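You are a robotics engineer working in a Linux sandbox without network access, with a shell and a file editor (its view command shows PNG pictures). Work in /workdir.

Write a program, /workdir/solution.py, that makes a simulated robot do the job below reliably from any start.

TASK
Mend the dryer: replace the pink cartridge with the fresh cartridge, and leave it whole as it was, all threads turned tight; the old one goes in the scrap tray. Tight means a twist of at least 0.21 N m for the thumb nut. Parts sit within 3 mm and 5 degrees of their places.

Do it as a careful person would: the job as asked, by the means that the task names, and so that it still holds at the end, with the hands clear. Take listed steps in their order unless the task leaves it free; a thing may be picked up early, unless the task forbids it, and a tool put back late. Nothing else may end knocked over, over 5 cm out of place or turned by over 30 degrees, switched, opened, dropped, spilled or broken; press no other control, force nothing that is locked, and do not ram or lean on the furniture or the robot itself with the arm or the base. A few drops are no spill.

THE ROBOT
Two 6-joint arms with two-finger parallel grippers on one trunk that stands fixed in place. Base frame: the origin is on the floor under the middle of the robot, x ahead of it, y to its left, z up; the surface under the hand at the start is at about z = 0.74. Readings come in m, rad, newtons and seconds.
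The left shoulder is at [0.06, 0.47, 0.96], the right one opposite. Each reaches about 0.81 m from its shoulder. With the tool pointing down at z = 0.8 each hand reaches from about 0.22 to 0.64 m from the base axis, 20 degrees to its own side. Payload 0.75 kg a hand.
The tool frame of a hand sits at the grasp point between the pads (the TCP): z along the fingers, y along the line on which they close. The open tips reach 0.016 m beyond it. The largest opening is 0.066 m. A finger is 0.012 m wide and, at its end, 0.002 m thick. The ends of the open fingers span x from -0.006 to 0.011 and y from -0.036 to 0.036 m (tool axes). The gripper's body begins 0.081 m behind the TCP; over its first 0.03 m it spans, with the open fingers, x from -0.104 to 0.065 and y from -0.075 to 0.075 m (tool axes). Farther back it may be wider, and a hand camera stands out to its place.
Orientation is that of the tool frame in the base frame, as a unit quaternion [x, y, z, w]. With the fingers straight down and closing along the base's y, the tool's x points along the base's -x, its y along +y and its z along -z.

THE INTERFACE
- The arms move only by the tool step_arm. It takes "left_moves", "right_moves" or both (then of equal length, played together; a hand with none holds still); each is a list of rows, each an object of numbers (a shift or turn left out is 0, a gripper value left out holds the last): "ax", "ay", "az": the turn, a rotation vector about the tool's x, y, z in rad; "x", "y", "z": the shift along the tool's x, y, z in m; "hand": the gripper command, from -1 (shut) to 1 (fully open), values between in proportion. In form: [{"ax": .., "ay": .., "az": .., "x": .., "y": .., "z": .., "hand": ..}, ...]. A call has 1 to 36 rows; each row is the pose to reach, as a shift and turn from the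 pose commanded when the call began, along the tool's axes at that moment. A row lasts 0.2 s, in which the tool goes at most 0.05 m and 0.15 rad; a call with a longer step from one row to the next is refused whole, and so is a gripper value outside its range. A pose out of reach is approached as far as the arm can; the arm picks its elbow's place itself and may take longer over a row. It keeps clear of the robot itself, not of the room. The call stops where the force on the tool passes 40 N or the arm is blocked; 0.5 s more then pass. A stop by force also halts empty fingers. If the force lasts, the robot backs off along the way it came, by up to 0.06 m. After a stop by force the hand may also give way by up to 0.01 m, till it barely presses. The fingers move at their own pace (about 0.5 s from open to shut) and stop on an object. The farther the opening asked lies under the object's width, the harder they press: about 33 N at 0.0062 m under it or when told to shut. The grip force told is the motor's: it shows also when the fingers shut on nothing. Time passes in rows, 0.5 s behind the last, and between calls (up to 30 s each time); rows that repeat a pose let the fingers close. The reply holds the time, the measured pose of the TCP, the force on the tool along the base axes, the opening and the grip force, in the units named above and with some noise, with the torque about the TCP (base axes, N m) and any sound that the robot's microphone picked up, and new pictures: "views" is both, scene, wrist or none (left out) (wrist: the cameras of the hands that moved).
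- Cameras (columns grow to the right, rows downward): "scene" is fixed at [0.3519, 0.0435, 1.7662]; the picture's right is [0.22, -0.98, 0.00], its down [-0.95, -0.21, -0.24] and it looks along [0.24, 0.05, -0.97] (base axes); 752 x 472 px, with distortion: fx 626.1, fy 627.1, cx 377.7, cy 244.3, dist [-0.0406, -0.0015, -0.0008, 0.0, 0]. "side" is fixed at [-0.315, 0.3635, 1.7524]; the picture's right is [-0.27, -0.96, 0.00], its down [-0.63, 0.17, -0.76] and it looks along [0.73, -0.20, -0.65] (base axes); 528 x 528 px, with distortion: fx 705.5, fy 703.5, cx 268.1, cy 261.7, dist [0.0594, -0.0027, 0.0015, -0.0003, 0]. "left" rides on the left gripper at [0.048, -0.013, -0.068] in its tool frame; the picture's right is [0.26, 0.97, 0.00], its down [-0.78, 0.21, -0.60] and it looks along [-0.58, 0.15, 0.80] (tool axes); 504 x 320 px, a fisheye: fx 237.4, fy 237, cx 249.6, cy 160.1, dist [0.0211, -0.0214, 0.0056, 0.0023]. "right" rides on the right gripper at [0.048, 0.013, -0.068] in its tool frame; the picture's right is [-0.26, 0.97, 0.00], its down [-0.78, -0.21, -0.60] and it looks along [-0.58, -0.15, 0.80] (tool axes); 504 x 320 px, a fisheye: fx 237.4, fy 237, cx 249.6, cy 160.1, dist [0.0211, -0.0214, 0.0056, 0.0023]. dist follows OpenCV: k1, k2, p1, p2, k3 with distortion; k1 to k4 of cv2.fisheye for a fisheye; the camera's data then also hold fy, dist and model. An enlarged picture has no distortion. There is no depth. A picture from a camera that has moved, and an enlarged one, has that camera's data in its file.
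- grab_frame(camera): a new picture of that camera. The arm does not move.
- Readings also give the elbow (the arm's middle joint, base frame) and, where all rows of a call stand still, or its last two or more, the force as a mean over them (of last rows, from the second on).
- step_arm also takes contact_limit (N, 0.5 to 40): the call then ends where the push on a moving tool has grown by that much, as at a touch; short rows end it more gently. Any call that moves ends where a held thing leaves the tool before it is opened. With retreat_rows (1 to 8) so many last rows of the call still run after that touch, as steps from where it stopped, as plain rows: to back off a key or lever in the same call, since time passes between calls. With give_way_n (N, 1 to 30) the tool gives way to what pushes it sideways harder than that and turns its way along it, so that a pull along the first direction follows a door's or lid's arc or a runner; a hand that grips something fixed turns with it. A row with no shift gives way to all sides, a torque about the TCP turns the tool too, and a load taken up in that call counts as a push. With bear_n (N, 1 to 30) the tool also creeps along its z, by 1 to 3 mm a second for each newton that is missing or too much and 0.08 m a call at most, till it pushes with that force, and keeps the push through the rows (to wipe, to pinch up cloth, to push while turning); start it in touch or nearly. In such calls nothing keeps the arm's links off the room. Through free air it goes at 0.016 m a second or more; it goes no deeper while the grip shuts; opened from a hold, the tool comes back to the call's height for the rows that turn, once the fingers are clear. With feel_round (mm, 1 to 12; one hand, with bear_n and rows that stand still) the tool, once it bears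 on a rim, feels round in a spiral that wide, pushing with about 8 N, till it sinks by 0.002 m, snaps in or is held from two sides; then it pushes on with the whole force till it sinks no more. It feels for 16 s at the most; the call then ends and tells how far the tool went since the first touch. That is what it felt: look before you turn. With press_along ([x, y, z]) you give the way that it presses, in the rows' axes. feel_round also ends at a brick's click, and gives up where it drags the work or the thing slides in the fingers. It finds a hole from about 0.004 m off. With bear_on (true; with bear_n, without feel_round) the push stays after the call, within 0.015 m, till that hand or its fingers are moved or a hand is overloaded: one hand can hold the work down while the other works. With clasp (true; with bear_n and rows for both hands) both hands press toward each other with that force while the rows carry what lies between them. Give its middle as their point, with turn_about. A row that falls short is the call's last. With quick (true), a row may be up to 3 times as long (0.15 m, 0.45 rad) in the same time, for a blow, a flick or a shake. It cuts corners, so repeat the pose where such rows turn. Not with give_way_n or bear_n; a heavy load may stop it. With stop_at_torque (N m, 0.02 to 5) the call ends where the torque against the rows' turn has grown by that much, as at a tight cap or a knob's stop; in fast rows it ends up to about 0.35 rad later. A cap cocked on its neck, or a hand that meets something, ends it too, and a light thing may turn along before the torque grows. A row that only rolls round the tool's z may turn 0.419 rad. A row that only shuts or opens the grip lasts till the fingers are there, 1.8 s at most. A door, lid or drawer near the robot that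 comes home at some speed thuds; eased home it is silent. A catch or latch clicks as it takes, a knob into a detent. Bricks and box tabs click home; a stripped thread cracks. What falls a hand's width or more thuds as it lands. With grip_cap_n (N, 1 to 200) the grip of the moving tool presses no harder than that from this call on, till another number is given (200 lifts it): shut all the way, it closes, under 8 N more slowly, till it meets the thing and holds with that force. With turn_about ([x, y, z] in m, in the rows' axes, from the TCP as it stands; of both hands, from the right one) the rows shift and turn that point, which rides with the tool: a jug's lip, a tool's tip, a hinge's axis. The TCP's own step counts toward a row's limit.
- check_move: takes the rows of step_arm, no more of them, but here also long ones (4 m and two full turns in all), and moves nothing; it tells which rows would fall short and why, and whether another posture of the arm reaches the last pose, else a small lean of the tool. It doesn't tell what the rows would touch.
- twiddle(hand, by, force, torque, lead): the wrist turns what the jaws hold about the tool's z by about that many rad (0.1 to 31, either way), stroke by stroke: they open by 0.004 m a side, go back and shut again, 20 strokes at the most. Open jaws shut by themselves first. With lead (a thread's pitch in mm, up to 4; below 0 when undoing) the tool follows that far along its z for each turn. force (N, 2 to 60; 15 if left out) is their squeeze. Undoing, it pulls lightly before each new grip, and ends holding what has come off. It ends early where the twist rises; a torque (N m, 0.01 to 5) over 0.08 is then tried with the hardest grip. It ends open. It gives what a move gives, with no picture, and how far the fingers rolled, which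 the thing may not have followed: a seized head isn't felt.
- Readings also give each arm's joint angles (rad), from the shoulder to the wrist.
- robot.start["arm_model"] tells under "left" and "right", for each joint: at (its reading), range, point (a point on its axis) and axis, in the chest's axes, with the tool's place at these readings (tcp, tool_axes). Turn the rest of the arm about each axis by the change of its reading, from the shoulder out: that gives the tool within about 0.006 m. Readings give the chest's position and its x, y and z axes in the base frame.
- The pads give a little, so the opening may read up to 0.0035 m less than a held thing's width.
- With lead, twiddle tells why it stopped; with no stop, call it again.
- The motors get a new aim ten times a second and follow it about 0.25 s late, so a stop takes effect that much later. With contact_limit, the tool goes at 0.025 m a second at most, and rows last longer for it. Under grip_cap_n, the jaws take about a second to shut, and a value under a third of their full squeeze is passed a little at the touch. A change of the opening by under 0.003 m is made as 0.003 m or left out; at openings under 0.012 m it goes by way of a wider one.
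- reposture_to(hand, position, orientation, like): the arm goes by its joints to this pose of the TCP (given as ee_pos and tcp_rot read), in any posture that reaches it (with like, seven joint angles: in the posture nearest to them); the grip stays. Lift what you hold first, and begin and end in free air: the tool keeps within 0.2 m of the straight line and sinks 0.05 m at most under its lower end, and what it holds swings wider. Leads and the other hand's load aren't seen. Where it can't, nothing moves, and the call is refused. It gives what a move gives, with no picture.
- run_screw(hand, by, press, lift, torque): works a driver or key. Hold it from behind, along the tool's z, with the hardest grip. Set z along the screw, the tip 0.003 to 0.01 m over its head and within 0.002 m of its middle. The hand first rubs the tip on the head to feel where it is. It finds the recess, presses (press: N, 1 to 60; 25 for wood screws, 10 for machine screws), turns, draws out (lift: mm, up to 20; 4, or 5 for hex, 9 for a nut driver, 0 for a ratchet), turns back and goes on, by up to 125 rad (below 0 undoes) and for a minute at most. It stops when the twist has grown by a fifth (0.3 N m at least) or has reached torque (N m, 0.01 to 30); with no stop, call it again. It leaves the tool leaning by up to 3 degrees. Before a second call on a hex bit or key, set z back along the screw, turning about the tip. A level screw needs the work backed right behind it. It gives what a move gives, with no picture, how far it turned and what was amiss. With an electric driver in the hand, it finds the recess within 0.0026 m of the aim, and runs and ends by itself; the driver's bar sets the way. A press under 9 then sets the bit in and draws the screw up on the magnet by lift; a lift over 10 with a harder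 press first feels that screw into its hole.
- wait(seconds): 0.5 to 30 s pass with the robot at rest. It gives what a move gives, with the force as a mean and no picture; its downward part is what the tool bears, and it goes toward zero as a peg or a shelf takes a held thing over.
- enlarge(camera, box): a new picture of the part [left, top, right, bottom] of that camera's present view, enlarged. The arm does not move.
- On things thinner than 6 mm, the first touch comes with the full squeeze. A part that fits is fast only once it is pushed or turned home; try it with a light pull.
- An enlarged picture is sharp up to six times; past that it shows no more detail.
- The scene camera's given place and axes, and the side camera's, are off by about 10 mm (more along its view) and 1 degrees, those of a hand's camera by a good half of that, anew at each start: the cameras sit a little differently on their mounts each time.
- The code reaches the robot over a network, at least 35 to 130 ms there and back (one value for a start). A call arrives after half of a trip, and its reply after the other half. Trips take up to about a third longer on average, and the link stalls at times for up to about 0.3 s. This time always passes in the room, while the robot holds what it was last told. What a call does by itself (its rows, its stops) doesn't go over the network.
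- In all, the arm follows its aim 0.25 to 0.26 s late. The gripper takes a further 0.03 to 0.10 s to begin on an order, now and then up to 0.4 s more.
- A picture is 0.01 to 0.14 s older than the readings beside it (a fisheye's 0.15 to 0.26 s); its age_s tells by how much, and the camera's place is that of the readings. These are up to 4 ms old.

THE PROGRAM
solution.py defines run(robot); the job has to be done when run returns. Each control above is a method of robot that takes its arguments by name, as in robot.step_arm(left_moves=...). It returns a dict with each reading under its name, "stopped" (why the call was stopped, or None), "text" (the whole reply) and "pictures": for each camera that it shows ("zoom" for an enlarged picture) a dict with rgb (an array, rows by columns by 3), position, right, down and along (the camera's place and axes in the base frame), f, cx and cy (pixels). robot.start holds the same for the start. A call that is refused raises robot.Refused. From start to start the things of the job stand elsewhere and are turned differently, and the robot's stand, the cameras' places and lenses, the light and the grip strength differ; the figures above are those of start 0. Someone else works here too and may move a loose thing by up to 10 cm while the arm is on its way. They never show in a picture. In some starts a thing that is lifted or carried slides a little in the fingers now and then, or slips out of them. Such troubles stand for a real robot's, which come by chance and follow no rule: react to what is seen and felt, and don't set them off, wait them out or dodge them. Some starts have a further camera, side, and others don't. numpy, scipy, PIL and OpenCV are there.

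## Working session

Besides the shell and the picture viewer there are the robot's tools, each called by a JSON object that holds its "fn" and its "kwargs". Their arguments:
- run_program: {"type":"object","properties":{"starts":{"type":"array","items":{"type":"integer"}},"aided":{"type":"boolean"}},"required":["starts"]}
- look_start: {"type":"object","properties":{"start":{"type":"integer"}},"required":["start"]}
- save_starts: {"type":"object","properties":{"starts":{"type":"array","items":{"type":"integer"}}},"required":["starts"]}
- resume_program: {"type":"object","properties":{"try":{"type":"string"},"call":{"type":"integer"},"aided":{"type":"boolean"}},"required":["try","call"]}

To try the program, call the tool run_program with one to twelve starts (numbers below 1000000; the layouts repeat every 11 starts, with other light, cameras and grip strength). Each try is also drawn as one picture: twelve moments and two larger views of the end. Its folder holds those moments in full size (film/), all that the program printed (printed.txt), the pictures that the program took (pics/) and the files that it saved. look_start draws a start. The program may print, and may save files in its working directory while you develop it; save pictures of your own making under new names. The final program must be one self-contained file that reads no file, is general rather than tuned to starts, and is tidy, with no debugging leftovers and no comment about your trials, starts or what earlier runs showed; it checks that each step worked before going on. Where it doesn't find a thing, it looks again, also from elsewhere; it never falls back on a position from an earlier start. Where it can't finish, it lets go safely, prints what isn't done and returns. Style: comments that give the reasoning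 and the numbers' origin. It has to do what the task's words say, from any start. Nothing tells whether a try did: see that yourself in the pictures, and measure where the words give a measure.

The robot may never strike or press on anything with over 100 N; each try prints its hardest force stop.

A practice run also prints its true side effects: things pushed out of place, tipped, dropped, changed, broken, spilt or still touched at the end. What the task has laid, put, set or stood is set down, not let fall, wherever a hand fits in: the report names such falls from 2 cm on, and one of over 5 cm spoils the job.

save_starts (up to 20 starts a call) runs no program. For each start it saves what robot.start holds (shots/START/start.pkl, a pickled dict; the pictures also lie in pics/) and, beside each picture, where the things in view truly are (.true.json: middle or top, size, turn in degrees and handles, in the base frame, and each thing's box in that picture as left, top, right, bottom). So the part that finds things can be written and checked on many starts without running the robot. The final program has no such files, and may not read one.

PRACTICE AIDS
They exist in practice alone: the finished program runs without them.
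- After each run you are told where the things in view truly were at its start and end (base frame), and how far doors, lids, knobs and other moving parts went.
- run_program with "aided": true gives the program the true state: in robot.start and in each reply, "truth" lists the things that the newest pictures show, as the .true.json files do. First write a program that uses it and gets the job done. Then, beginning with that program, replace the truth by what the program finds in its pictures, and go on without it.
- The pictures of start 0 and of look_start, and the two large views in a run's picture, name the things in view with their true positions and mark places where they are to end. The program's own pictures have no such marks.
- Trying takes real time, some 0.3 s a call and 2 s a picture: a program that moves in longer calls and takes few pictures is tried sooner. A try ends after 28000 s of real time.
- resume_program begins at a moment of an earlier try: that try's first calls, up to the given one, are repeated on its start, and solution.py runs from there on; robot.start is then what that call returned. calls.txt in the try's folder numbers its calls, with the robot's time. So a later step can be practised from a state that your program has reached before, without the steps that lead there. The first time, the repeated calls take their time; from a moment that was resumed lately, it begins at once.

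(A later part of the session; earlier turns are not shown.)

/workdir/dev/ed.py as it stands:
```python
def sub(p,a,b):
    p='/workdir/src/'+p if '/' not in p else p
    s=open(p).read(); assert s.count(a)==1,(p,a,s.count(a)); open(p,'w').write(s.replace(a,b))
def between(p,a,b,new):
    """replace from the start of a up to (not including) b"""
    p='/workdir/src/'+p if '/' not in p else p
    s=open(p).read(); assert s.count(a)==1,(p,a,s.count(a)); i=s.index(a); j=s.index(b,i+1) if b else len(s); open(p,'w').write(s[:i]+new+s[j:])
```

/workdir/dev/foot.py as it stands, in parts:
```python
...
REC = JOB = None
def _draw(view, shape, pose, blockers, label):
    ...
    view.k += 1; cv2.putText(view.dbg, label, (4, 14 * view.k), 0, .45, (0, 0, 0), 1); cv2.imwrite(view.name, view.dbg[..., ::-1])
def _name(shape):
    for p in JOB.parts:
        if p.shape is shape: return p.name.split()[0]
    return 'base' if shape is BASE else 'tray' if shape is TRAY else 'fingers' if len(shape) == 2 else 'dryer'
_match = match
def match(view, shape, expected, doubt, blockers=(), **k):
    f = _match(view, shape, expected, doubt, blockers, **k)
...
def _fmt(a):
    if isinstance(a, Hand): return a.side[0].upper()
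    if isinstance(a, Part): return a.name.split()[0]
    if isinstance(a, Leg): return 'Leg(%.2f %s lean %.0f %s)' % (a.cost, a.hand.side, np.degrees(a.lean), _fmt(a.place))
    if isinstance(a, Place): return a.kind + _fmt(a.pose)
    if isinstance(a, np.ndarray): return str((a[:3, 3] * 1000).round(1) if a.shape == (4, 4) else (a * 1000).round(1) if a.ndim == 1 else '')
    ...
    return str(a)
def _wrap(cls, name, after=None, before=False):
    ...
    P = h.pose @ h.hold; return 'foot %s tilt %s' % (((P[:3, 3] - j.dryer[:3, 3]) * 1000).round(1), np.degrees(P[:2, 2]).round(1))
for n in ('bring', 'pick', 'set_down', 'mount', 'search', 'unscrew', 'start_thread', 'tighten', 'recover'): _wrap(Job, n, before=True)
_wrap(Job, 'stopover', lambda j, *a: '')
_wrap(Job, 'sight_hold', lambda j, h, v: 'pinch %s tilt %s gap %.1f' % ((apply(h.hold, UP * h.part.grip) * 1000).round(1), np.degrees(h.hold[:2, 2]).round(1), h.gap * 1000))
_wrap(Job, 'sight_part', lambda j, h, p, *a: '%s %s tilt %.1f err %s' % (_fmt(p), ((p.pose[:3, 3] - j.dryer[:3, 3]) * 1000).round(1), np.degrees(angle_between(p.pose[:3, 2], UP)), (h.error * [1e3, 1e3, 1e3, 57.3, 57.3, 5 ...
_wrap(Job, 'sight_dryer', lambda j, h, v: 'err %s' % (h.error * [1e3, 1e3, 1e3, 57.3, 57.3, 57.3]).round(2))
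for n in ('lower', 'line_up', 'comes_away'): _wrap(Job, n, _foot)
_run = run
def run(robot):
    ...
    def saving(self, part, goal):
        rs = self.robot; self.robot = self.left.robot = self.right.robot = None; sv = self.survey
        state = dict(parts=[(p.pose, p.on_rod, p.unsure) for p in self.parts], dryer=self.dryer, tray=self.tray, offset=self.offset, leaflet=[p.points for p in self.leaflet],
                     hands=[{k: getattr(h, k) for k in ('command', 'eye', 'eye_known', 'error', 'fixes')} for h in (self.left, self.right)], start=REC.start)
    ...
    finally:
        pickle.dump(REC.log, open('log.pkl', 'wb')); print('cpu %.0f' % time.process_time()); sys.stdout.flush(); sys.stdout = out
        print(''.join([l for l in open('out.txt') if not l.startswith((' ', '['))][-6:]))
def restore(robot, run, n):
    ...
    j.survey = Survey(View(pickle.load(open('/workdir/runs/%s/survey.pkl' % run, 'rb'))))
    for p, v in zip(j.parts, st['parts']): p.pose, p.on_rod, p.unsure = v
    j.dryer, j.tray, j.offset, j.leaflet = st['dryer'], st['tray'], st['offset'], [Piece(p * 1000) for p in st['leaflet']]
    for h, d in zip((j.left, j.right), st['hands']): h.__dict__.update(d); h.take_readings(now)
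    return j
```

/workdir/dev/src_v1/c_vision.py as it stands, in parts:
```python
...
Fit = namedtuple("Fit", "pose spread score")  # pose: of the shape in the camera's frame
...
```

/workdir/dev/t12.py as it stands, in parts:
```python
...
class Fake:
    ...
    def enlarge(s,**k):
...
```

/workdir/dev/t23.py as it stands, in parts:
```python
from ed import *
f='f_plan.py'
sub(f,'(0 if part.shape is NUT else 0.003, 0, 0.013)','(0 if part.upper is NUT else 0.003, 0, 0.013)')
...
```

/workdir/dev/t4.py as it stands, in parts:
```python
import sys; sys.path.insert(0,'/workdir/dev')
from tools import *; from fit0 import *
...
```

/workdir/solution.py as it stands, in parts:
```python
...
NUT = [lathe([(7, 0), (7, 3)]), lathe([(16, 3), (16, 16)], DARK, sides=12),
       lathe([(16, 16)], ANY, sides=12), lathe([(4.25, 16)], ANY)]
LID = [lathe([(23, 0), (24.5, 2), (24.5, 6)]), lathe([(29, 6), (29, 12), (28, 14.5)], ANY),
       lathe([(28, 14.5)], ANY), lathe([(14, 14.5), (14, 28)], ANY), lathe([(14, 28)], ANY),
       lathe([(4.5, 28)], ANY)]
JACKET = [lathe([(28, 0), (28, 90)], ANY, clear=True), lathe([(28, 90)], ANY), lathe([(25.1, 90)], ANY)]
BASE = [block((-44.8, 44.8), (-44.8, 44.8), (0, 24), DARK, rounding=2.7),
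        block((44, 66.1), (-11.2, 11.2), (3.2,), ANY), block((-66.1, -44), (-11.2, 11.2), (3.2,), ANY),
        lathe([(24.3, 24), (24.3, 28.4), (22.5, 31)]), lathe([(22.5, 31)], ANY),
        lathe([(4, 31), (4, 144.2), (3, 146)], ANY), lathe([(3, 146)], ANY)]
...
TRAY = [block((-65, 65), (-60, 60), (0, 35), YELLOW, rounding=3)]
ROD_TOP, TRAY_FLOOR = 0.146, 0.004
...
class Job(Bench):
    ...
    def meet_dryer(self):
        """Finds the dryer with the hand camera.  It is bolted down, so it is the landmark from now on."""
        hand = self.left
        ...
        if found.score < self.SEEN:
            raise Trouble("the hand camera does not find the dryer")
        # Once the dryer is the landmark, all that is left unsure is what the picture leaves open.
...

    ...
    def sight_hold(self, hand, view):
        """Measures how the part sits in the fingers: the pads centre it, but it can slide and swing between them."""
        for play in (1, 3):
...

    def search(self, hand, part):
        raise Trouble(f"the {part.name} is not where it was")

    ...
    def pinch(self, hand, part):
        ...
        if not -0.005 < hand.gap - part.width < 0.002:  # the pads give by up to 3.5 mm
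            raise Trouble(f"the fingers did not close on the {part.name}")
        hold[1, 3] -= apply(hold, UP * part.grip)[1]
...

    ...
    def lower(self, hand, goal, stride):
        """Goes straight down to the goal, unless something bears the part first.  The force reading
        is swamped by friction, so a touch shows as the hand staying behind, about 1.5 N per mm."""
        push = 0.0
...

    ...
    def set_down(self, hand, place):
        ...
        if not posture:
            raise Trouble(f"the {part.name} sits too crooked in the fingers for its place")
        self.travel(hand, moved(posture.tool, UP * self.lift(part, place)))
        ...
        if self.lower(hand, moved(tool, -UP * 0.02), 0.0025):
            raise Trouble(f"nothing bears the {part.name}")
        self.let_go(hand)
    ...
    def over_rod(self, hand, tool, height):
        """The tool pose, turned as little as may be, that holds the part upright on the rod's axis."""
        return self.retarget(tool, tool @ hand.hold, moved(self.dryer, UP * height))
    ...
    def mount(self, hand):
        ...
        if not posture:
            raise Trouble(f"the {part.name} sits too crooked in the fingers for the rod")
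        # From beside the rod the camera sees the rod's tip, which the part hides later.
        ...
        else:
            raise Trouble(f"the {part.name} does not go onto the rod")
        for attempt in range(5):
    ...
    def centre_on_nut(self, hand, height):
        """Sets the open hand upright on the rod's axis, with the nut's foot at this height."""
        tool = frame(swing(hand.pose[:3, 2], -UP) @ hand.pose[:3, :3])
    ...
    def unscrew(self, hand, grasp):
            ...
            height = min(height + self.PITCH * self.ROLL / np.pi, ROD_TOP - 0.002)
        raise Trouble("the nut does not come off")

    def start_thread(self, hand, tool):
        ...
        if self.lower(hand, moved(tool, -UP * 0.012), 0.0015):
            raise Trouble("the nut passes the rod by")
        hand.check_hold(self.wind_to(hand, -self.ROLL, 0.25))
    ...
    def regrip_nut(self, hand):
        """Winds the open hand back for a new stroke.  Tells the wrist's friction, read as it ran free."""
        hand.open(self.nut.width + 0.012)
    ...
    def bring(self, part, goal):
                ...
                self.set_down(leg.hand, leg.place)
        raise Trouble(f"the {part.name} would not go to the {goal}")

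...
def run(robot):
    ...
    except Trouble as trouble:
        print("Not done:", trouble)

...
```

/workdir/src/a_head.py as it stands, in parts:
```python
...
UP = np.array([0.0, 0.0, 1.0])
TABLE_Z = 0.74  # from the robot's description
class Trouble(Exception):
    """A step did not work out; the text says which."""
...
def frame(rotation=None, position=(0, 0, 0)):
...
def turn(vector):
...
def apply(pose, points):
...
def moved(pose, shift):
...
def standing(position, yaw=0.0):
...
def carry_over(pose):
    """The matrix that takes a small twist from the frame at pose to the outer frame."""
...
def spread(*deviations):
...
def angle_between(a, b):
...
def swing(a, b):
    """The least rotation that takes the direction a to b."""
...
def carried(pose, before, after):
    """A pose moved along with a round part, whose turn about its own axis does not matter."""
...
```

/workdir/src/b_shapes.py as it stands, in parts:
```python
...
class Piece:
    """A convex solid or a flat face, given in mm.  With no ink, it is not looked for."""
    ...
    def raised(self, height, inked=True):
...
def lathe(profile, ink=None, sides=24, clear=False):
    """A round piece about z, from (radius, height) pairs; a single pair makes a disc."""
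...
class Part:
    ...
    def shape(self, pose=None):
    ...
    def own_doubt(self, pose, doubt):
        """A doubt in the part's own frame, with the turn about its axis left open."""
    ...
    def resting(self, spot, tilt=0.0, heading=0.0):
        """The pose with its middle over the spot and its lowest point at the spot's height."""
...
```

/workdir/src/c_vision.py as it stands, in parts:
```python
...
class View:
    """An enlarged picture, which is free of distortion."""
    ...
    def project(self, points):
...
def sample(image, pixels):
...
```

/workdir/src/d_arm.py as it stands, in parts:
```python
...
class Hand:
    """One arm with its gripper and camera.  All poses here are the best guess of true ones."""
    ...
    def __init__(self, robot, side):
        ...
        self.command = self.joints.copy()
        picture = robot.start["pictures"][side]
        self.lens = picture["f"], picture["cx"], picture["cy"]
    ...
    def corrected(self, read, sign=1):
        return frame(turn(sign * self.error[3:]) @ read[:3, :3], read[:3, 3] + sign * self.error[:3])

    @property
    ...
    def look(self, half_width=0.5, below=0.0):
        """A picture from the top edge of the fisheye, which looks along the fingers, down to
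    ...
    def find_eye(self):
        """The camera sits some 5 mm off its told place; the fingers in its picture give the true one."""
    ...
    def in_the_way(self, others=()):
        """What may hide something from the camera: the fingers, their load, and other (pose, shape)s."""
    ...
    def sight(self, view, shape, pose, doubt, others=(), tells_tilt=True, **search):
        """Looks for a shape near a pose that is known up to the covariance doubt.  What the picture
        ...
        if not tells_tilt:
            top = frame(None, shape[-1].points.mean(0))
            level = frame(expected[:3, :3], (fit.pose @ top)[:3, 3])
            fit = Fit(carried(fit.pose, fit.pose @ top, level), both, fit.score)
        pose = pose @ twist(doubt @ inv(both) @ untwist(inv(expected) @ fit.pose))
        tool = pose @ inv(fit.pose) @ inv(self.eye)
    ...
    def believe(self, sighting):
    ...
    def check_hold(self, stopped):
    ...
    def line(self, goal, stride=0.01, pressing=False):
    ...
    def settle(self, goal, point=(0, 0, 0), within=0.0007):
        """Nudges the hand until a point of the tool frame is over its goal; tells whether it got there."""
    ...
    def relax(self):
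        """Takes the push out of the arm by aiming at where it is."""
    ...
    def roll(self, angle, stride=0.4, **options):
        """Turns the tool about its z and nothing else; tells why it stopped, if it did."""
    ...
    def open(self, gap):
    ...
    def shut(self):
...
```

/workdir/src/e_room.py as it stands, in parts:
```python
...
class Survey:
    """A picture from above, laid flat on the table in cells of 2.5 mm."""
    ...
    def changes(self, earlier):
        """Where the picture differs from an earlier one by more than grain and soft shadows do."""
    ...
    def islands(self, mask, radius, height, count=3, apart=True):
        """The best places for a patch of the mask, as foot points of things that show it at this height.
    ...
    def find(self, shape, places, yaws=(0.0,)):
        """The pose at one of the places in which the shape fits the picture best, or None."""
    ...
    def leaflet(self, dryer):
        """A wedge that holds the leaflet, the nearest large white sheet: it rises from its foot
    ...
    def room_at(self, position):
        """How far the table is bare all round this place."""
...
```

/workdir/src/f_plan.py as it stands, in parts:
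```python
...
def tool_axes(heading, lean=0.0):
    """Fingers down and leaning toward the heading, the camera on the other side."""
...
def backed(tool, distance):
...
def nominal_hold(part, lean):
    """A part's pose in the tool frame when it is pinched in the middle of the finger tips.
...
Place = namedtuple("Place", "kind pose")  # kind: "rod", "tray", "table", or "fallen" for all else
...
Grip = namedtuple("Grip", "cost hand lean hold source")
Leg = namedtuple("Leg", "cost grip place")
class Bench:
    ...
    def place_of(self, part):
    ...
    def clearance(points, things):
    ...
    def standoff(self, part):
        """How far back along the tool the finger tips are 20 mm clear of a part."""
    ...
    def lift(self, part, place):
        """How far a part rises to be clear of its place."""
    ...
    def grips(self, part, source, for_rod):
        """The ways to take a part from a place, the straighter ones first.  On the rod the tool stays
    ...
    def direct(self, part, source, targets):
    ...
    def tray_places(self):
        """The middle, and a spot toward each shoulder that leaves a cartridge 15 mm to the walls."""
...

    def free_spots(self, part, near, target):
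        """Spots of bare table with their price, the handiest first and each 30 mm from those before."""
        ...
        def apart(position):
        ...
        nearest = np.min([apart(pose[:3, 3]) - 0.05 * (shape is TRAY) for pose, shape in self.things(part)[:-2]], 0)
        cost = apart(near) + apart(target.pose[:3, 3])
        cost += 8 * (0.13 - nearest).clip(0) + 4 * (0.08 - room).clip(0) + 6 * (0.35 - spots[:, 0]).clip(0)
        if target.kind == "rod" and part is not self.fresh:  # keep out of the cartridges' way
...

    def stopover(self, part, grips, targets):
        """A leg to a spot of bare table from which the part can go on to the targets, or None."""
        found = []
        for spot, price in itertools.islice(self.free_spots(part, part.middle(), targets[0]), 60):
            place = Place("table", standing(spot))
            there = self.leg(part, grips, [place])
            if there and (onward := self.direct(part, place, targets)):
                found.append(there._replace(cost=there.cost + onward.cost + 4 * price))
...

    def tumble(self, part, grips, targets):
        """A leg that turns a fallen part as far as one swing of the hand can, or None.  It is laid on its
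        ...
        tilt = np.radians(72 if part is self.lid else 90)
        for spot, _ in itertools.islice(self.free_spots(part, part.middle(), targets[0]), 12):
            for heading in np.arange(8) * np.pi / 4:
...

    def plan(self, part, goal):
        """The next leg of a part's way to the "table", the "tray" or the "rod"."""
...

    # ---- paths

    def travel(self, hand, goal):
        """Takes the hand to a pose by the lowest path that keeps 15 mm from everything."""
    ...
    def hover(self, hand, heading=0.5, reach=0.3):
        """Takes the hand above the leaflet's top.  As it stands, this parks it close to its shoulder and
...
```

```bash
cd /workdir/dev && python3 - <<'E'
from ed import *
sub('d_arm.py','''            top = frame(None, shape[-1].points.mean(0))
            level = frame(expected[:3, :3], (fit.pose @ top)[:3, 3])
            fit = Fit(carried(fit.pose, fit.pose @ top, level), both, fit.score)
''','''            middle = fit.pose @ frame(None, np.vstack([piece.points for piece in shape]).mean(0))
            fit = Fit(carried(fit.pose, middle, frame(expected[:3, :3], middle[:3, 3])), both, fit.score)
''')
between('f_plan.py','    def plan(','    # ---- paths','''    def targets(self, part):
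        return self.tray_places() if part is self.pink else [self.seat(part)]

    def aside(self, part, grips):
        """A leg that ends on the table."""
        leg = self.stopover(part, grips) or part.pose[2, 2] < 0.5 and self.tumble(part, grips)
        if not leg:
            raise Trouble(f"no hand can take the {part.name} where it has to go")
        return leg

    def plan(self, part, goal):
        """The next leg of a part's way to the "table", the "tray" or the "rod"."""
        source = self.place_of(part)
        return (goal != "table" and self.direct(part, source, self.targets(part))
                or self.aside(part, list(self.grips(part, source, False))))

''')
f='f_plan.py'
sub(f,'def free_spots(self, part, near, target):','def free_spots(self, part):')
sub(f,'''        cost = apart(near) + apart(target.pose[:3, 3])
''','''        target = self.targets(part)[0]
        cost = apart(part.middle()) + apart(target.pose[:3, 3])
''')
sub(f,'''def stopover(self, part, grips, targets):
        """A leg to a spot of bare table from which the part can go on to the targets, or None."""''','''def stopover(self, part, grips):
        """A leg to a spot of bare table from which the part can go on to where it belongs, or None."""''')
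sub(f,'self.free_spots(part, part.middle(), targets[0]), 60)','self.free_spots(part), 60)')
sub(f,'self.direct(part, place, targets))','self.direct(part, place, self.targets(part)))')
sub(f,'def tumble(self, part, grips, targets):','def tumble(self, part, grips):')
sub(f,'self.free_spots(part, part.middle(), targets[0]), 12)','self.free_spots(part), 12)')
E
cat > ../src/g_job.py <<'E'
# ---------------------------------------------------------------- finding things

class Finder(Bench):
    """Keeps the bench's picture of the world true."""

    def __init__(self, robot):
        super().__init__(Hand(robot, "left"), Hand(robot, "right"))
        self.robot = robot
        self.scene = View(robot.start["pictures"]["scene"]).pose

    def overview(self):
        height, width = self.robot.start["pictures"]["scene"]["rgb"].shape[:2]
        return View(self.robot.enlarge(camera="scene", box=[0, 0, width, height])["pictures"]["zoom"], self.scene)

    def vantages(self):
        """The table from one place after another: the scene camera first, then the hands from high up."""
        for hand in self.hands:
            self.hover(hand)
        yield "scene", Survey(self.overview())
        for hand, heading in ((self.left, -0.2), (self.left, -0.8), (self.right, 0.9), (self.left, 0.3), (self.right, 0.5)):
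            self.hover(self.left if hand is self.right else self.right)
            self.hover(hand, heading, 0.38)
            view = hand.look(0.6, 0.3)
            view.pose = hand.camera
            yield hand.side, Survey(view)

    def close_up(self, camera, pose, point):
        """The 0.18 m around a point, enlarged.  A hand's fisheye maps angles, the scene camera tangents."""
        lens = self.robot.start["pictures"][camera]
        ray = apply(inv(pose), point)
        scale = 1 / ray[2] if camera == "scene" else np.arctan2(norm(ray[:2]), ray[2]) / norm(ray[:2])
        half, size = lens["f"] * 0.09 / norm(ray), np.array(lens["rgb"].shape[1::-1])
        middle = np.clip((lens["cx"], lens["cy"]) + lens["f"] * scale * ray[:2], half, size - half)
        box = [int(v) for v in (*(middle - half), *(middle + half))]
        return View(self.robot.enlarge(camera=camera, box=box)["pictures"]["zoom"], pose)

    def whole_dryer(self):
        return (BASE[:3] + [lathe([(28, 24), (28, 114)])]
                + [piece.raised(part.seat) for part in (self.lid, self.nut) for piece in part.upper])

    def find_tray(self, top):
        tray = top.find(TRAY, top.islands(top.yellow, 0.06, 0.02, 1), np.arange(8) * np.pi / 8)
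        self.tray = self.tray if tray is None else tray

    def look_round(self):
        """Finds dryer, fresh cartridge, tray and leaflet."""
        for _, top in self.vantages():
            self.survey = self.survey or top
            if self.dryer is None:
                navy = (top.blue > 0.12) & (top.light < -0.45) & (top.red < 0.08)
                self.dryer = top.find(self.whole_dryer(), top.islands(navy, 0.05, 0.024), np.arange(8) * np.pi / 8)
            if self.dryer is not None and self.fresh.pose is None:
                blue = (top.blue > 0.3) & (top.red < -0.1) & (norm(top.grid - self.dryer[:2, 3], axis=2) > 0.065)
                self.fresh.pose = top.find(CARTRIDGE, top.islands(blue, 0.02, 0.04))
            if self.tray is None:
                self.find_tray(top)
            if self.fresh.pose is not None and self.tray is not None:
                break
        else:
            raise Trouble("the dryer, the fresh cartridge or the tray is not to be seen")
        self.leaflet = self.survey.leaflet(self.dryer[:3, 3])
        for part in (self.nut, self.lid, self.jacket, self.pink):
            part.pose, part.on_rod, part.doubt = self.seat(part).pose, True, ON_THE_ROD

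    def meet_dryer(self):
        """Finds the dryer with the hand camera.  It is bolted down, so it is the landmark from now on."""
        hand = self.left
        hand.find_eye()
        out = self.dryer[:3, 3] - hand.chain.shoulder
        doubt = spread(0.02, 0.02, 0.0005, 0.001, 0.001, 0.04)
        for swivel, height in ((0, 0.22), (0.8, 0.24), (-0.8, 0.24)):
            axes = tool_axes(np.arctan2(out[1], out[0]) + swivel)
            self.travel(hand, frame(axes, self.dryer[:3, 3] + height * UP + 0.04 * axes[:, 0]))
            view = hand.look(0.55, 0.1)
            # From far off the square base looks the same after a quarter turn.
            found = max((hand.sight(view, self.whole_dryer(), self.dryer @ standing(np.zeros(3), yaw), doubt,
                                    tries=24, reach=60) for yaw in (0, np.pi / 2)), key=lambda s: s.score)
            if found.score > SEEN:
                break
        else:
            raise Trouble("the hand camera does not find the dryer")
        # Once the dryer is the landmark, all that is left unsure is what the picture leaves open.
        hand.believe(found._replace(doubt=spread(0.001, 0.001, 0.001, 0.005, 0.005, 0.005)))
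        offset = (found.pose - self.dryer)[:3, 3] * (1, 1, 0)
        self.scene = self.survey.view.pose = moved(self.scene, offset)
        self.survey, self.tray = Survey(self.survey.view), moved(self.tray, offset)
        yaw = np.arctan2(found.pose[1, 0], found.pose[0, 0])
        # Half a turn changes only the side of the nozzles, and there the table is not bare.
        self.dryer = min((standing(found.pose[:3, 3], yaw + half) for half in (0, np.pi)),
                         key=lambda pose: sum(self.survey.room_at(apply(pose, np.array([x, 0.065, 0])))
                                              for x in (-0.022, 0.022)))
        self.leaflet = self.survey.leaflet(self.dryer[:3, 3])
        for part in self.parts:
            part.pose = self.seat(part).pose if part.on_rod else moved(part.pose, offset)

    def sight_dryer(self, hand, view):
        mounted = [(part.pose, part.hull) for part in self.parts if part.on_rod and part is not hand.part]
        found = hand.sight(view, BASE, self.dryer, np.zeros((6, 6)), mounted)
        if found.score > SEEN:
            hand.believe(found)
        return found.score > SEEN

    def sight_part(self, hand, part):
        """Looks for a part where it should be, and takes the news."""
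        view = hand.look()
        if part.on_rod:
            self.sight_dryer(hand, view)
        others = [(other.pose, other.hull) for other in self.parts
                  if other is not part and not (other.on_rod and part.on_rod)]
        # The small black nut shows its tilt too poorly to correct the hand by.
        found = hand.sight(view, part.shape(), part.pose, part.own_doubt(part.pose, part.doubt), others,
                           tells_tilt=part is not self.nut or part.doubt is LEANING)
        if found.score < SEEN:
            part.refuted.append(part.pose)
            raise Trouble(f"the {part.name} is not where it was")
        hand.believe(found)
        part.pose, part.doubt = found.pose, ON_THE_ROD if part.on_rod else SEEN_CLOSE
        part.refuted.clear()

    def sight_hold(self, hand, view):
        """Measures how the part sits in the fingers: the pads centre it, but it can slide and swing between them."""
        for play in (1, 3):
            about_pads = carry_over(inv(hand.hold) @ frame(None, (0, 0, 0.013)))
            doubt = spread(0.002 * play, 0.0007, 0.003 * play, 0.015, 0.06 * play, 0.01)
            doubt = about_pads @ doubt @ about_pads.T + spread(0, 0, 0, 0, 0, 0.4)
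            fit = match(view, hand.part.shape(), inv(hand.eye) @ hand.hold, doubt, hand.in_the_way()[:1],
                        tries=16 * play)
            if fit.score > SEEN + 0.07 * (play == 1):
                hand.hold = hand.eye @ fit.pose
                return True
        return False

    # ---- a part that has slipped or has been moved

    def search(self, part):
        """Tries every way the part can lie on each spot that has changed since the start."""
        for camera, top in self.vantages():
            if camera == "scene":
                self.find_tray(top)
            spots = top.islands(top.changes(self.survey), part.radius, part.height / 2, 8, apart=False)
            spots.sort(key=lambda spot: norm(spot - part.middle()))
            seat = self.seat(part).pose @ frame(None, UP * 0.005 * (part is self.nut))
            guesses = [[seat]] if self.next_on_rod(part) else []
            guesses += [[part.resting(spot, tilt, heading) for tilt in part.rests
                         for heading in np.arange(1 if np.sin(tilt) < 0.1 else 12 if part.either_end else 24) * np.pi / 12]
                        for spot in spots]
            best = (SEEN, None, False)
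            for poses in guesses:
                view = self.close_up(camera, top.view.pose, part.middle(poses[0]))
                best = max([best] + [(*self.try_pose(view, part, pose, pose is seat), pose is seat) for pose in poses],
                           key=lambda option: option[0])
                if best[0] > 0.5:
                    break
            if best[1] is not None:
                part.on_rod, part.lost = best[2], False
                part.pose, part.doubt = (seat, ON_THE_ROD) if part.on_rod else self.borne(part, best[1], top.view.pose)
                return
        raise Trouble(f"the {part.name} is nowhere to be seen")

    def next_on_rod(self, part):
        below = {self.nut: [self.lid], self.lid: [self.jacket], self.jacket: [self.pink, self.fresh]}.get(part)
        return any(other.on_rod for other in below) if below else not any(other.on_rod for other in self.parts)

    def try_pose(self, view, part, pose, on_rod):
        """How well a part fits the picture near a pose, and where."""
        to_camera, sideways = inv(view.pose), 0.003 if on_rod else 0.02
        doubt = part.own_doubt(pose, spread(sideways, sideways, 0.012, 0.03, 0.03, 0.15))
        blockers = [] if on_rod else [(to_camera @ where, shape) for where, shape in self.things(part, tray=False)]
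        fit = match(view, part.shape(pose), to_camera @ pose, doubt, blockers, tries=0, reach=int(6000 * sideways / 2))
        pose, score = view.pose @ fit.pose, fit.score
        score -= 0.1 * sum(norm(part.middle(pose) - part.middle(wrong)) < 0.015 and abs(pose[:3, 2] @ wrong[:3, 2]) > 0.9
                           for wrong in part.refuted)
        if part.upper is CARTRIDGE:  # the two differ only in colour: blue has 1.5 times its red and more
            red, _, blue = sample(view.rgb, view.project(apply(fit.pose, np.linspace(0.01, 0.07, 20)[None, :, None] * UP)))[0].T
            score *= (np.percentile((blue + 5) / (red + 5), 80) > 1.4) == (part is self.fresh)
        return score, pose

    def borne(self, part, pose, camera):
        """From afar the distance is unsure, so the part is slid along the line of sight until it rests
        on the table or on what stands there.  Gives its pose and doubt."""
        ray = camera[:3, 3] - part.middle(pose)
        things = self.things(part, tray=False)
        tilt = min(part.rests, key=lambda rest: abs(rest - angle_between(pose[:3, 2], UP)))
        pose = part.resting(part.middle(pose), tilt, np.arctan2(pose[1, 2], pose[0, 2]))
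        pose = moved(pose, -UP * (part.middle(pose)[2] - (camera[2, 3] - ray[2])))
        for height in np.arange(0, 0.04, 0.004):
            pose = moved(pose, ray / ray[2] * (TABLE_Z + height - apply(pose, part.skin)[:, 2].min()))
            gap = self.clearance(apply(pose, part.skin), things)
            if gap > -0.005:
                break
        return pose, LEANING if gap < 0.004 else SEEN_FROM_AFAR


# ---------------------------------------------------------------- the job

class Job(Finder):
    PITCH = 0.00125  # the rod is an M8
    TIGHT = 0.33     # N m beyond friction: 0.21 is asked, and the gears may swallow a quarter
    ROLL = 2.7       # a stroke goes from -ROLL to ROLL of the wrist's 3.05

    # ---- picking up

    def approach(self, part, grip):
        """Brings the open hand before a part and looks at it.  Gives the tool's pose for the grip,
        or None if the part lies so differently that a new plan is called for."""
        hand, part.pose = grip.hand, grip.source.pose
        self.hover(self.right if hand is self.left else self.left)
        if not hand.eye_known:
            hand.find_eye()
        grasp = self.posture(hand, part, grip.hold, grip.source).tool
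        hand.open(self.opening(part))
        self.travel(hand, backed(grasp, self.standoff(part) + 2 * np.sqrt(part.doubt[0, 0])))
        self.sight_part(hand, part)
        shift = norm(part.middle() - part.middle(grip.source.pose))
        if shift < 0.015 and angle_between(part.pose[:3, 2], grip.source.pose[:3, 2]) < 0.15:
            return carried(grasp, grip.source.pose, part.pose)
        return None

    def pick(self, part, grip):
        """Takes a part and lifts it clear; False if that needs a new plan."""
        hand, grasp = grip.hand, self.approach(part, grip)
        if grasp is None:
            return False
        near = backed(grasp, self.standoff(part) - 0.012)
        hand.line(near)
        hand.settle(near, within=0.0015)
        hand.line(grasp)
        before = part.pose
        self.sight_part(hand, part)
        hand.settle(carried(grasp, before, part.pose), within=0.0005 if part is self.nut else 0.001)
        if part is self.nut and part.on_rod:
            self.unscrew(hand)
        else:
            self.pinch(hand, part)
        part.on_rod = False
        self.raise_part(hand, grip.source)
        return True

    def pinch(self, hand, part):
        hold = inv(hand.pose) @ part.pose
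        hand.shut()
        if not -0.005 < hand.gap - part.width < 0.002:  # the pads give by up to 3.5 mm
            raise Trouble(f"the fingers did not close on the {part.name}")
        hold[1, 3] -= apply(hold, UP * part.grip)[1]
        hand.part, hand.hold = part, hold

    def raise_part(self, hand, place):
        foot = place.pose[:3, 3] + UP * self.lift(hand.part, place)
        for _ in range(3):
            rest = foot - (hand.pose @ hand.hold)[:3, 3]
            if rest[2] < 0.004:
                break
            hand.line(moved(hand.pose, rest if place.kind == "rod" else UP * rest[2]), 0.008)
            self.sight_hold(hand, hand.look())

    # ---- putting down

    def lower(self, hand, goal, stride):
        """Goes straight down to the goal, unless something bears the part first.  The force reading
        is swamped by friction, so a touch shows as the hand staying behind, about 1.5 N per mm."""
        push = 0.0
        while (height := hand.pose[2, 3] - goal[2, 3]) > 0.001:
            step = np.clip(height, 0.0015, stride)
            hand.line(moved(goal, UP * (height - step - push)), 0.005, pressing=push > 0)
            short = step - (height - hand.pose[2, 3] + goal[2, 3])
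            push = push + short if short > 0.4 * step else 0.0
            if push > 0.004:
                return False
        return True

    def let_go(self, hand):
        part = hand.part
        opening = self.opening(part)
        hand.relax()
        part.pose = hand.pose @ hand.hold
        hand.open(opening)
        hand.line(backed(hand.pose, self.standoff(part)))

    def tray_has_moved(self):
        """Whether the scene camera sees more than 4 square cm of yellow off the tray's place."""
        top = Survey(self.overview())
        around = apply(inv(self.tray), np.dstack([top.grid, np.zeros(top.CELLS)]))[..., :2]
        off = (abs(around) > 0.095).any(2) & (norm(around, axis=2) < 0.2) & ~self.survey.yellow
        return (top.yellow & off).sum() * top.CELL**2 > 0.0004

    def set_down(self, hand, place):
        part = hand.part
        posture = self.posture(hand, part, hand.hold, place)
        if not posture:
            raise Trouble(f"the {part.name} sits too crooked in the fingers for its place")
        self.travel(hand, moved(posture.tool, UP * self.lift(part, place)))
        if place.kind == "tray" and self.tray_has_moved():
            raise Trouble("the tray has been moved")
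        before = posture.tool @ hand.hold
        self.sight_hold(hand, hand.look())
        tool = carried(posture.tool, posture.tool @ hand.hold, before)
        hand.line(moved(tool, UP * self.lift(part, place)))
        if not self.lower(hand, moved(tool, UP * 0.012), 0.006):
            raise Trouble(f"something is in the way of the {part.name}")
        if self.lower(hand, moved(tool, -UP * 0.02), 0.0025):
            raise Trouble(f"nothing bears the {part.name}")
        self.let_go(hand)
        if place.kind == "fallen":
            part.lost = True
        else:
            part.pose, part.doubt = standing(np.r_[part.pose[:2, 3], place.pose[2, 3]]), SEEN_CLOSE
            self.sight_part(hand, part)

    # ---- onto the rod

    def over_rod(self, hand, tool, height):
        """The tool pose, turned as little as may be, that holds the part upright on the rod's axis."""
        return carried(tool, tool @ hand.hold, moved(self.dryer, UP * height))

    def on_dryer(self, pose):
        """How far off the rod's axis a part's foot is, and how high."""
        foot = pose[:3, 3] - self.dryer[:3, 3]
        return norm(foot[:2]), foot[2]

    def sight_both(self, hand):
        """The pose of the held part, from a look at it and at the dryer."""
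        view = hand.look()
        if not (self.sight_hold(hand, view) and self.sight_dryer(hand, view)):
            raise Trouble(f"the {hand.part.name} and the dryer are not to be seen together")
        return hand.pose @ hand.hold

    def line_up(self, hand, tool, shift):
        """Brings the part's foot just over the rod, looking until the camera has nothing more to correct."""
        for _ in range(4):
            tool = self.over_rod(hand, tool, ROD_TOP + 0.004)
            hand.line(moved(tool, shift))
            hand.settle(moved(tool, shift), hand.hold[:3, 3], 0.0004)
            if self.on_dryer(moved(self.sight_both(hand), -shift))[0] < 0.0006:
                break
        return tool

    def thread_on(self, hand):
        """Gets the part's hole over the rod's tip.  Each miss is followed by an aim 1 mm to another side."""
        part = hand.part
        posture = self.posture(hand, part, hand.hold, self.seat(part))
        if not posture:
            raise Trouble(f"the {part.name} sits too crooked in the fingers for the rod")
        # From beside the rod the camera sees the rod's tip, which the part hides later.
        tool = self.over_rod(hand, posture.tool, self.OVER_ROD)
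        self.travel(hand, moved(tool, tool[:3, :2] @ (-0.005, -0.045 * np.sign(hand.eye[1, 3]))))
        self.sight_both(hand)
        for attempt in range(7):
            hand.line(self.over_rod(hand, tool, self.OVER_ROD))
            if part is self.nut:
                hand.check_hold(self.wind_to(hand, self.ROLL))
                tool = hand.pose
            shift = 0.001 * (attempt > 0) * np.array([np.cos(attempt * 2.1), np.sin(attempt * 2.1), 0])
            tool = self.line_up(hand, tool, shift)
            if self.lower(hand, moved(self.over_rod(hand, tool, ROD_TOP - 0.011), shift), 0.002):
                if part is self.nut:
                    raise Trouble("the nut passes the rod by")
                return tool
            if part is self.nut and self.on_tip(self.sight_both(hand)):
                return tool
        raise Trouble(f"the {part.name} does not go onto the rod")

    def on_tip(self, nut):
        """The nut slides 4.4 mm down the rod before the thread takes it."""
        aside, height = self.on_dryer(nut)
        return aside < 0.0015 and height < ROD_TOP - 0.0025

    def mount(self, hand):
        part = hand.part
        tool = self.thread_on(hand)
        if part is not self.nut:
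            self.slide_home(hand, tool)
        elif norm(hand.hold[:2, 3]) < 0.0012:  # off the wrist's axis, it is turned only after a new grip
            hand.check_hold(self.wind_to(hand, -self.ROLL, 0.25))
        self.let_go(hand)
        part.on_rod, part.doubt = True, ON_THE_ROD
        part.pose = carried(part.pose, part.pose, moved(self.dryer, UP * self.on_dryer(part.pose)[1]))

    def slide_home(self, hand, tool):
        """Lowers the part onto its seat; where it hangs on a rim, it is tried 1.2 mm to another side."""
        part = hand.part
        for attempt in range(5):
            shift = 0.0012 * (attempt > 0) * np.array([np.cos(attempt * 1.6), np.sin(attempt * 1.6), 0])
            home = moved(self.over_rod(hand, tool, part.seat), shift)
            if attempt:
                hand.line(moved(home, UP * (hand.pose[2, 3] - home[2, 3] + 0.004)))
            if self.lower(hand, moved(home, UP * 0.011), 0.008):
                hand.settle(moved(home, UP * 0.011), hand.hold[:3, 3])
                self.lower(hand, moved(home, -UP * 0.008), 0.002)
            self.sight_hold(hand, hand.look())
            if self.on_dryer(hand.pose @ hand.hold)[1] < part.seat + 0.0025:
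                return
        if self.on_dryer(hand.pose @ hand.hold)[1] > part.seat + 0.012:
            raise Trouble(f"the {part.name} sticks on the rod")

    def secure(self, part):
        """Checks a part on the rod against the task's 3 mm and 5 degrees, and tightens the nut."""
        grip = next(self.grips(part, self.place_of(part), True), None)
        if not grip or self.approach(part, grip) is None:
            return False
        if part is self.nut:
            return self.on_tip(part.pose) and self.tighten(grip.hand)
        aside, height = self.on_dryer(part.pose)
        return aside < 0.003 and abs(height - part.seat) < 0.003 and angle_between(part.pose[:3, 2], UP) < 0.07

    # ---- the thread

    def wind_to(self, hand, roll, stride=0.4, **options):
        return hand.roll(hand.joints[5] - roll, stride, **options)

    def centre_on_nut(self, hand, height):
        """Sets the open hand upright on the rod's axis, with the nut's foot at this height."""
        tool = frame(swing(hand.pose[:3, 2], -UP) @ hand.pose[:3, :3])
        hand.settle(moved(tool, self.dryer[:3, 3] + UP * (height + nominal_hold(self.nut, 0)[2, 3])))
        self.nut.pose = moved(self.dryer, UP * height)

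    def comes_away(self, hand):
        """Pulls with 7 mm of the arm's spring.  On the thread the nut gives 0.4 mm at most."""
        start = hand.pose
        hand.line(moved(start, UP * 0.007))
        if hand.pose[2, 3] - start[2, 3] > 0.002:
            return True
        hand.relax()
        return False

    def unscrew(self, hand):
        height = self.on_dryer(self.nut.pose)[1]
        for _ in range(14):  # it takes six turns, or seven strokes
            hand.open(self.nut.width + 0.012)
            hand.check_hold(self.wind_to(hand, -self.ROLL))
            self.centre_on_nut(hand, height)
            self.pinch(hand, self.nut)
            hand.check_hold(self.wind_to(hand, self.ROLL))
            if self.comes_away(hand):
                return
            height = min(height + self.PITCH * self.ROLL / np.pi, ROD_TOP - 0.002)
        raise Trouble("the nut does not come off")

    def regrip_nut(self, hand):
        """Winds the open hand back for a new stroke.  Tells the wrist's friction, read as it ran free."""
        hand.open(self.nut.width + 0.012)
        hand.check_hold(self.wind_to(hand, self.ROLL))
        friction = abs(hand.torque[2])
        self.sight_part(hand, self.nut)
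        self.centre_on_nut(hand, self.on_dryer(self.nut.pose)[1])
        self.pinch(hand, self.nut)
        return friction

    def tighten(self, hand):
        """Runs the nut down until the twist rises, then on in small steps; tells whether it is tight
        on its seat.  The seat gives 0.3 N m a radian.  Near 0.4 N m the fingers ride over the nut's
        corners; then they take a new grip."""
        frictions, best = [], 0.0
        for stroke in range(12):
            frictions.append(self.regrip_nut(hand))
            above = self.on_dryer(self.nut.pose)[1] - self.nut.seat
            if above > 0.005:  # not yet a turn on the thread
                if stroke > 3:
                    break
                self.lower(hand, moved(hand.pose, -UP * 0.01), 0.002)
            stopped = self.wind_to(hand, -self.ROLL, 0.25, stop_at_torque=0.2)
            hand.relax()
            if stopped and above < 0.0025:
                break
        for _ in range(5 if stopped and above < 0.0025 else 0):
            frictions.append(self.regrip_nut(hand))
            twists, gap = [0.0], hand.gap
            while best < self.TIGHT and len(twists) < 40 and hand.gap > gap - 0.0012 and twists[-1] > max(twists) - 0.1:
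                hand.check_hold(hand.roll(0.07))
                twists.append(hand.torque[2] - np.median(frictions))
                best = max(best, np.mean(twists[-2:]))  # a single reading is 0.02 N m unsure
            if best >= self.TIGHT:
                break
        hand.open(self.opening(self.nut))
        hand.line(backed(hand.pose, self.standoff(self.nut)))
        self.twist = best
        return best > 0.27

    # ---- the whole

    def carry(self, leg):
        if leg.place.kind == "rod":
            self.mount(leg.grip.hand)
        else:
            self.set_down(leg.grip.hand, leg.place)

    def get_clear(self, hand, part):
        """After a mishap: stands down what the hand still carries, or opens it and takes it up."""
        for _ in range(3):
            try:
                if hand.part and not part.on_rod:
                    held = hand.pose @ hand.hold
                    self.raise_part(hand, Place("rod" if self.on_dryer(held)[0] < 0.03 else "table", held))
                    self.carry(self.aside(part, [Grip(0, hand, 0, hand.hold, None)]))
                elif hand.pose[2, 3] < hand.chain.shoulder[2] + 0.07:
                    hand.open(max(hand.gap, self.opening(part)))
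                    hand.line(moved(hand.pose, UP * 0.04))
                return
            except Trouble as trouble:
                print(f"While getting clear: {trouble}")
        if hand.part:
            self.lower(hand, moved(hand.pose, UP * (TABLE_Z - hand.pose[2, 3])), 0.004)
            self.let_go(hand)

    def bring(self, part, goal):
        """Gets a part onto the "table", into the "tray" or onto the "rod", whatever happens on the way."""
        for _ in range(14):
            if part.lost:
                self.search(part)
            try:
                if self.place_of(part).kind == goal and (goal != "rod" or self.secure(part)):
                    return
                leg = self.plan(part, goal)
                if self.pick(part, leg.grip):
                    self.carry(leg)
            except Trouble as trouble:
                print(f"Trying again: {trouble}")
                for hand in self.hands:
                    self.get_clear(hand, part)
                part.lost, part.on_rod = True, False
        raise Trouble(f"the {part.name} would not go to the {goal}")

    def work(self):
        self.look_round()
        self.meet_dryer()
        for part in (self.nut, self.lid, self.jacket):
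            self.bring(part, "table")
        self.bring(self.pink, "tray")
        for part in (self.fresh, self.jacket, self.lid, self.nut):
            self.bring(part, "rod")
        self.pink.lost = True  # a last look, since someone else works here too
        self.bring(self.pink, "tray")
        for hand in self.hands:
            self.hover(hand)


def run(robot):
    job = Job(robot)
    try:
        job.work()
    except Trouble as trouble:
        print("Not done:", trouble)
E
python3 - <<'E'
import sys; sys.path.insert(0,'/workdir/dev')
from ed import *
f='/workdir/dev/foot.py'
between(f,'def _name(shape):','_match = match','''def _name(shape):
    for n, s in (('nut', NUT), ('lid', LID), ('jacket', JACKET), ('cart', CARTRIDGE), ('tray', TRAY)):
        if shape[0] is s[0]: return n
    return 'base' if shape is BASE else 'fingers' if len(shape) == 2 else 'dryer'
FITS = []
''')
sub(f,'''    return f
def _fmt''','''        FITS.append(dict(n=REC.n, name=_name(shape), pose=f.pose, score=f.score, expected=expected, doubt=doubt, held=len(blockers) == 1, bl=[(p, [(q.points, q.opaque) for q in s]) for p, s in blockers]))
    return f
_try = Job.try_pose; _best = {}
def try_pose(self, view, part, pose, on_rod):
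    s, p = _try(self, view, part, pose, on_rod)
    if s > _best.get(REC.n, (-9,))[0]:
        _best[REC.n] = (s, p, view, part)
    return s, p
Job.try_pose = try_pose
def _flush(j, part):
    for n, (s, p, view, part) in _best.items():
        print('      [%d] spot %s %.2f' % (n, part.name, s), (part.middle(p) * 1e3).round(0), 'tilt %.0f' % np.degrees(angle_between(p[:3, 2], UP)))
        k, REC.n = REC.n, n; _draw(view, part.shape(p), inv(view.pose) @ p, [], '%s %.2f' % (part.name, s)); REC.n = k
    _best.clear()
    return '%s %s tilt %.0f %s' % (j.place_of(part).kind, (part.middle() * 1e3).round(0), np.degrees(angle_between(part.pose[:3, 2], UP)), 'LEANING' * (part.doubt is LEANING))
def _fmt''')
sub(f,'''    if isinstance(a, Leg): return 'Leg(%.2f %s lean %.0f %s)' % (a.cost, a.hand.side, np.degrees(a.lean), _fmt(a.place))
''','''    if isinstance(a, Leg): return 'Leg(%.2f %s %s)' % (a.cost, _fmt(a.grip), _fmt(a.place))
    if isinstance(a, Grip): return '%s lean %.0f' % (a.hand.side, np.degrees(a.lean))
''')
between(f,"for n in ('bring'","_wrap(Job, 'sight_hold'","""for n in ('bring', 'pick', 'set_down', 'mount', 'search', 'unscrew', 'tighten', 'get_clear'): _wrap(Job, n, before=True)
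_wrap(Job, 'plan', lambda j, *a: ''); _wrap(Job, 'secure', lambda j, *a: ''); _wrap(Job, 'search', _flush); _wrap(Job, 'tighten', lambda j, *a: j.twist); _wrap(Job, 'tray_has_moved', lambda j: '')
""")
sub(f,"for n in ('lower', 'line_up', 'comes_away')","for n in ('lower', 'line_up', 'comes_away', 'sight_both')")
sub(f,"parts=[(p.pose, p.on_rod, p.unsure) for p in self.parts], dryer=self.dryer, tray=self.tray, offset=self.offset,","parts=[(p.pose, p.on_rod, p.doubt) for p in self.parts], dryer=self.dryer, tray=self.tray, scene=self.scene,")
sub(f,'''    for p, v in zip(j.parts, st['parts']): p.pose, p.on_rod, p.unsure = v
    j.dryer, j.tray, j.offset, j.leaflet = st['dryer'], st['tray'], st['offset'], [Piece(p * 1000) for p in st['leaflet']]
''','''    for p, v in zip(j.parts, st['parts']): p.pose, p.on_rod = v[:2]; p.doubt = ON_THE_ROD if p.on_rod else SEEN_FROM_AFAR
    j.dryer, j.tray, j.leaflet = st['dryer'], st['tray'], [Piece(p * 1000) for p in st['leaflet']]
    j.scene = j.survey.view.pose
    if 'offset' in st:
        j.scene = j.survey.view.pose = moved(j.scene, st['offset'] * (1, 1, 0)); j.survey = Survey(j.survey.view)
        if j.dryer[0, 1] < 0: j.dryer = j.dryer @ standing(np.zeros(3), np.pi)
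''')
sub(f,"pickle.dump(REC.log, open('log.pkl', 'wb'));","pickle.dump(REC.log, open('log.pkl', 'wb')); pickle.dump(FITS, open('fits.pkl', 'wb')); JOB and _best and _flush(JOB, JOB.nut);")
sub(f,"if not l.startswith((' ', '['))][-6:]","if not l.startswith((' ', '['))][-9:]")
E
cd /workdir && sh dev/mk.sh && cd dev && cat t12.py
```

```text
from t10 import *
class Fake:
    def __init__(s,i): s.start=pickle.load(open(f'../shots/{i}/start.pkl','rb')); s.i=i
    def enlarge(s,**k):
        p=loadpic(f'../shots/{s.i}/pics/000_scene.png'); K=np.array([[p['f'],0,p['cx']],[0,p['fy'],p['cy']],[0,0,1]]); K2=K.copy(); K2[1,1]=p['f']
        p['rgb']=cv2.undistort(p['rgb'],K,p['dist'],None,K2); return dict(pictures=dict(zoom=p))
if __name__=='__main__':
  for i in map(int,sys.argv[1:]):
    j=Job(Fake(i)); j.park=lambda h:None
    try: j.look_round()
    except Trouble as t: print(i,t); continue
    print(i,'dryer',j.dryer[:2,3].round(3),'fresh',j.fresh.pose[:2,3].round(3),'tray',j.tray[:2,3].round(3))
    for part,goal in ((j.nut,'table'),(j.lid,'table'),(j.jacket,'table'),(j.pink,'tray'),(j.fresh,'rod'),(j.jacket,'rod'),(j.lid,'rod'),(j.nut,'rod')):
        s=''; t=time.time()
        while j.place_of(part).kind!=goal:
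            targets=j.tray_places() if goal=='tray' else [j.seat(part)]
            try: leg=goal!='table' and j.leg(part,j.place_of(part),targets) or j.stopover(part,targets)
            except Trouble as e: s+=str(e); break
            part.pose=leg.place.pose; part.on_rod=leg.place.kind=='rod'; s+=' %s%.0f c%.1f %s %s;'%(leg.hand.side[0],np.degrees(leg.lean),leg.cost,leg.place.kind,part.pose[:2,3].round(2))
        print('   ',part.name[:6],s,'%.0fs'%(time.time()-t),flush=True)
```

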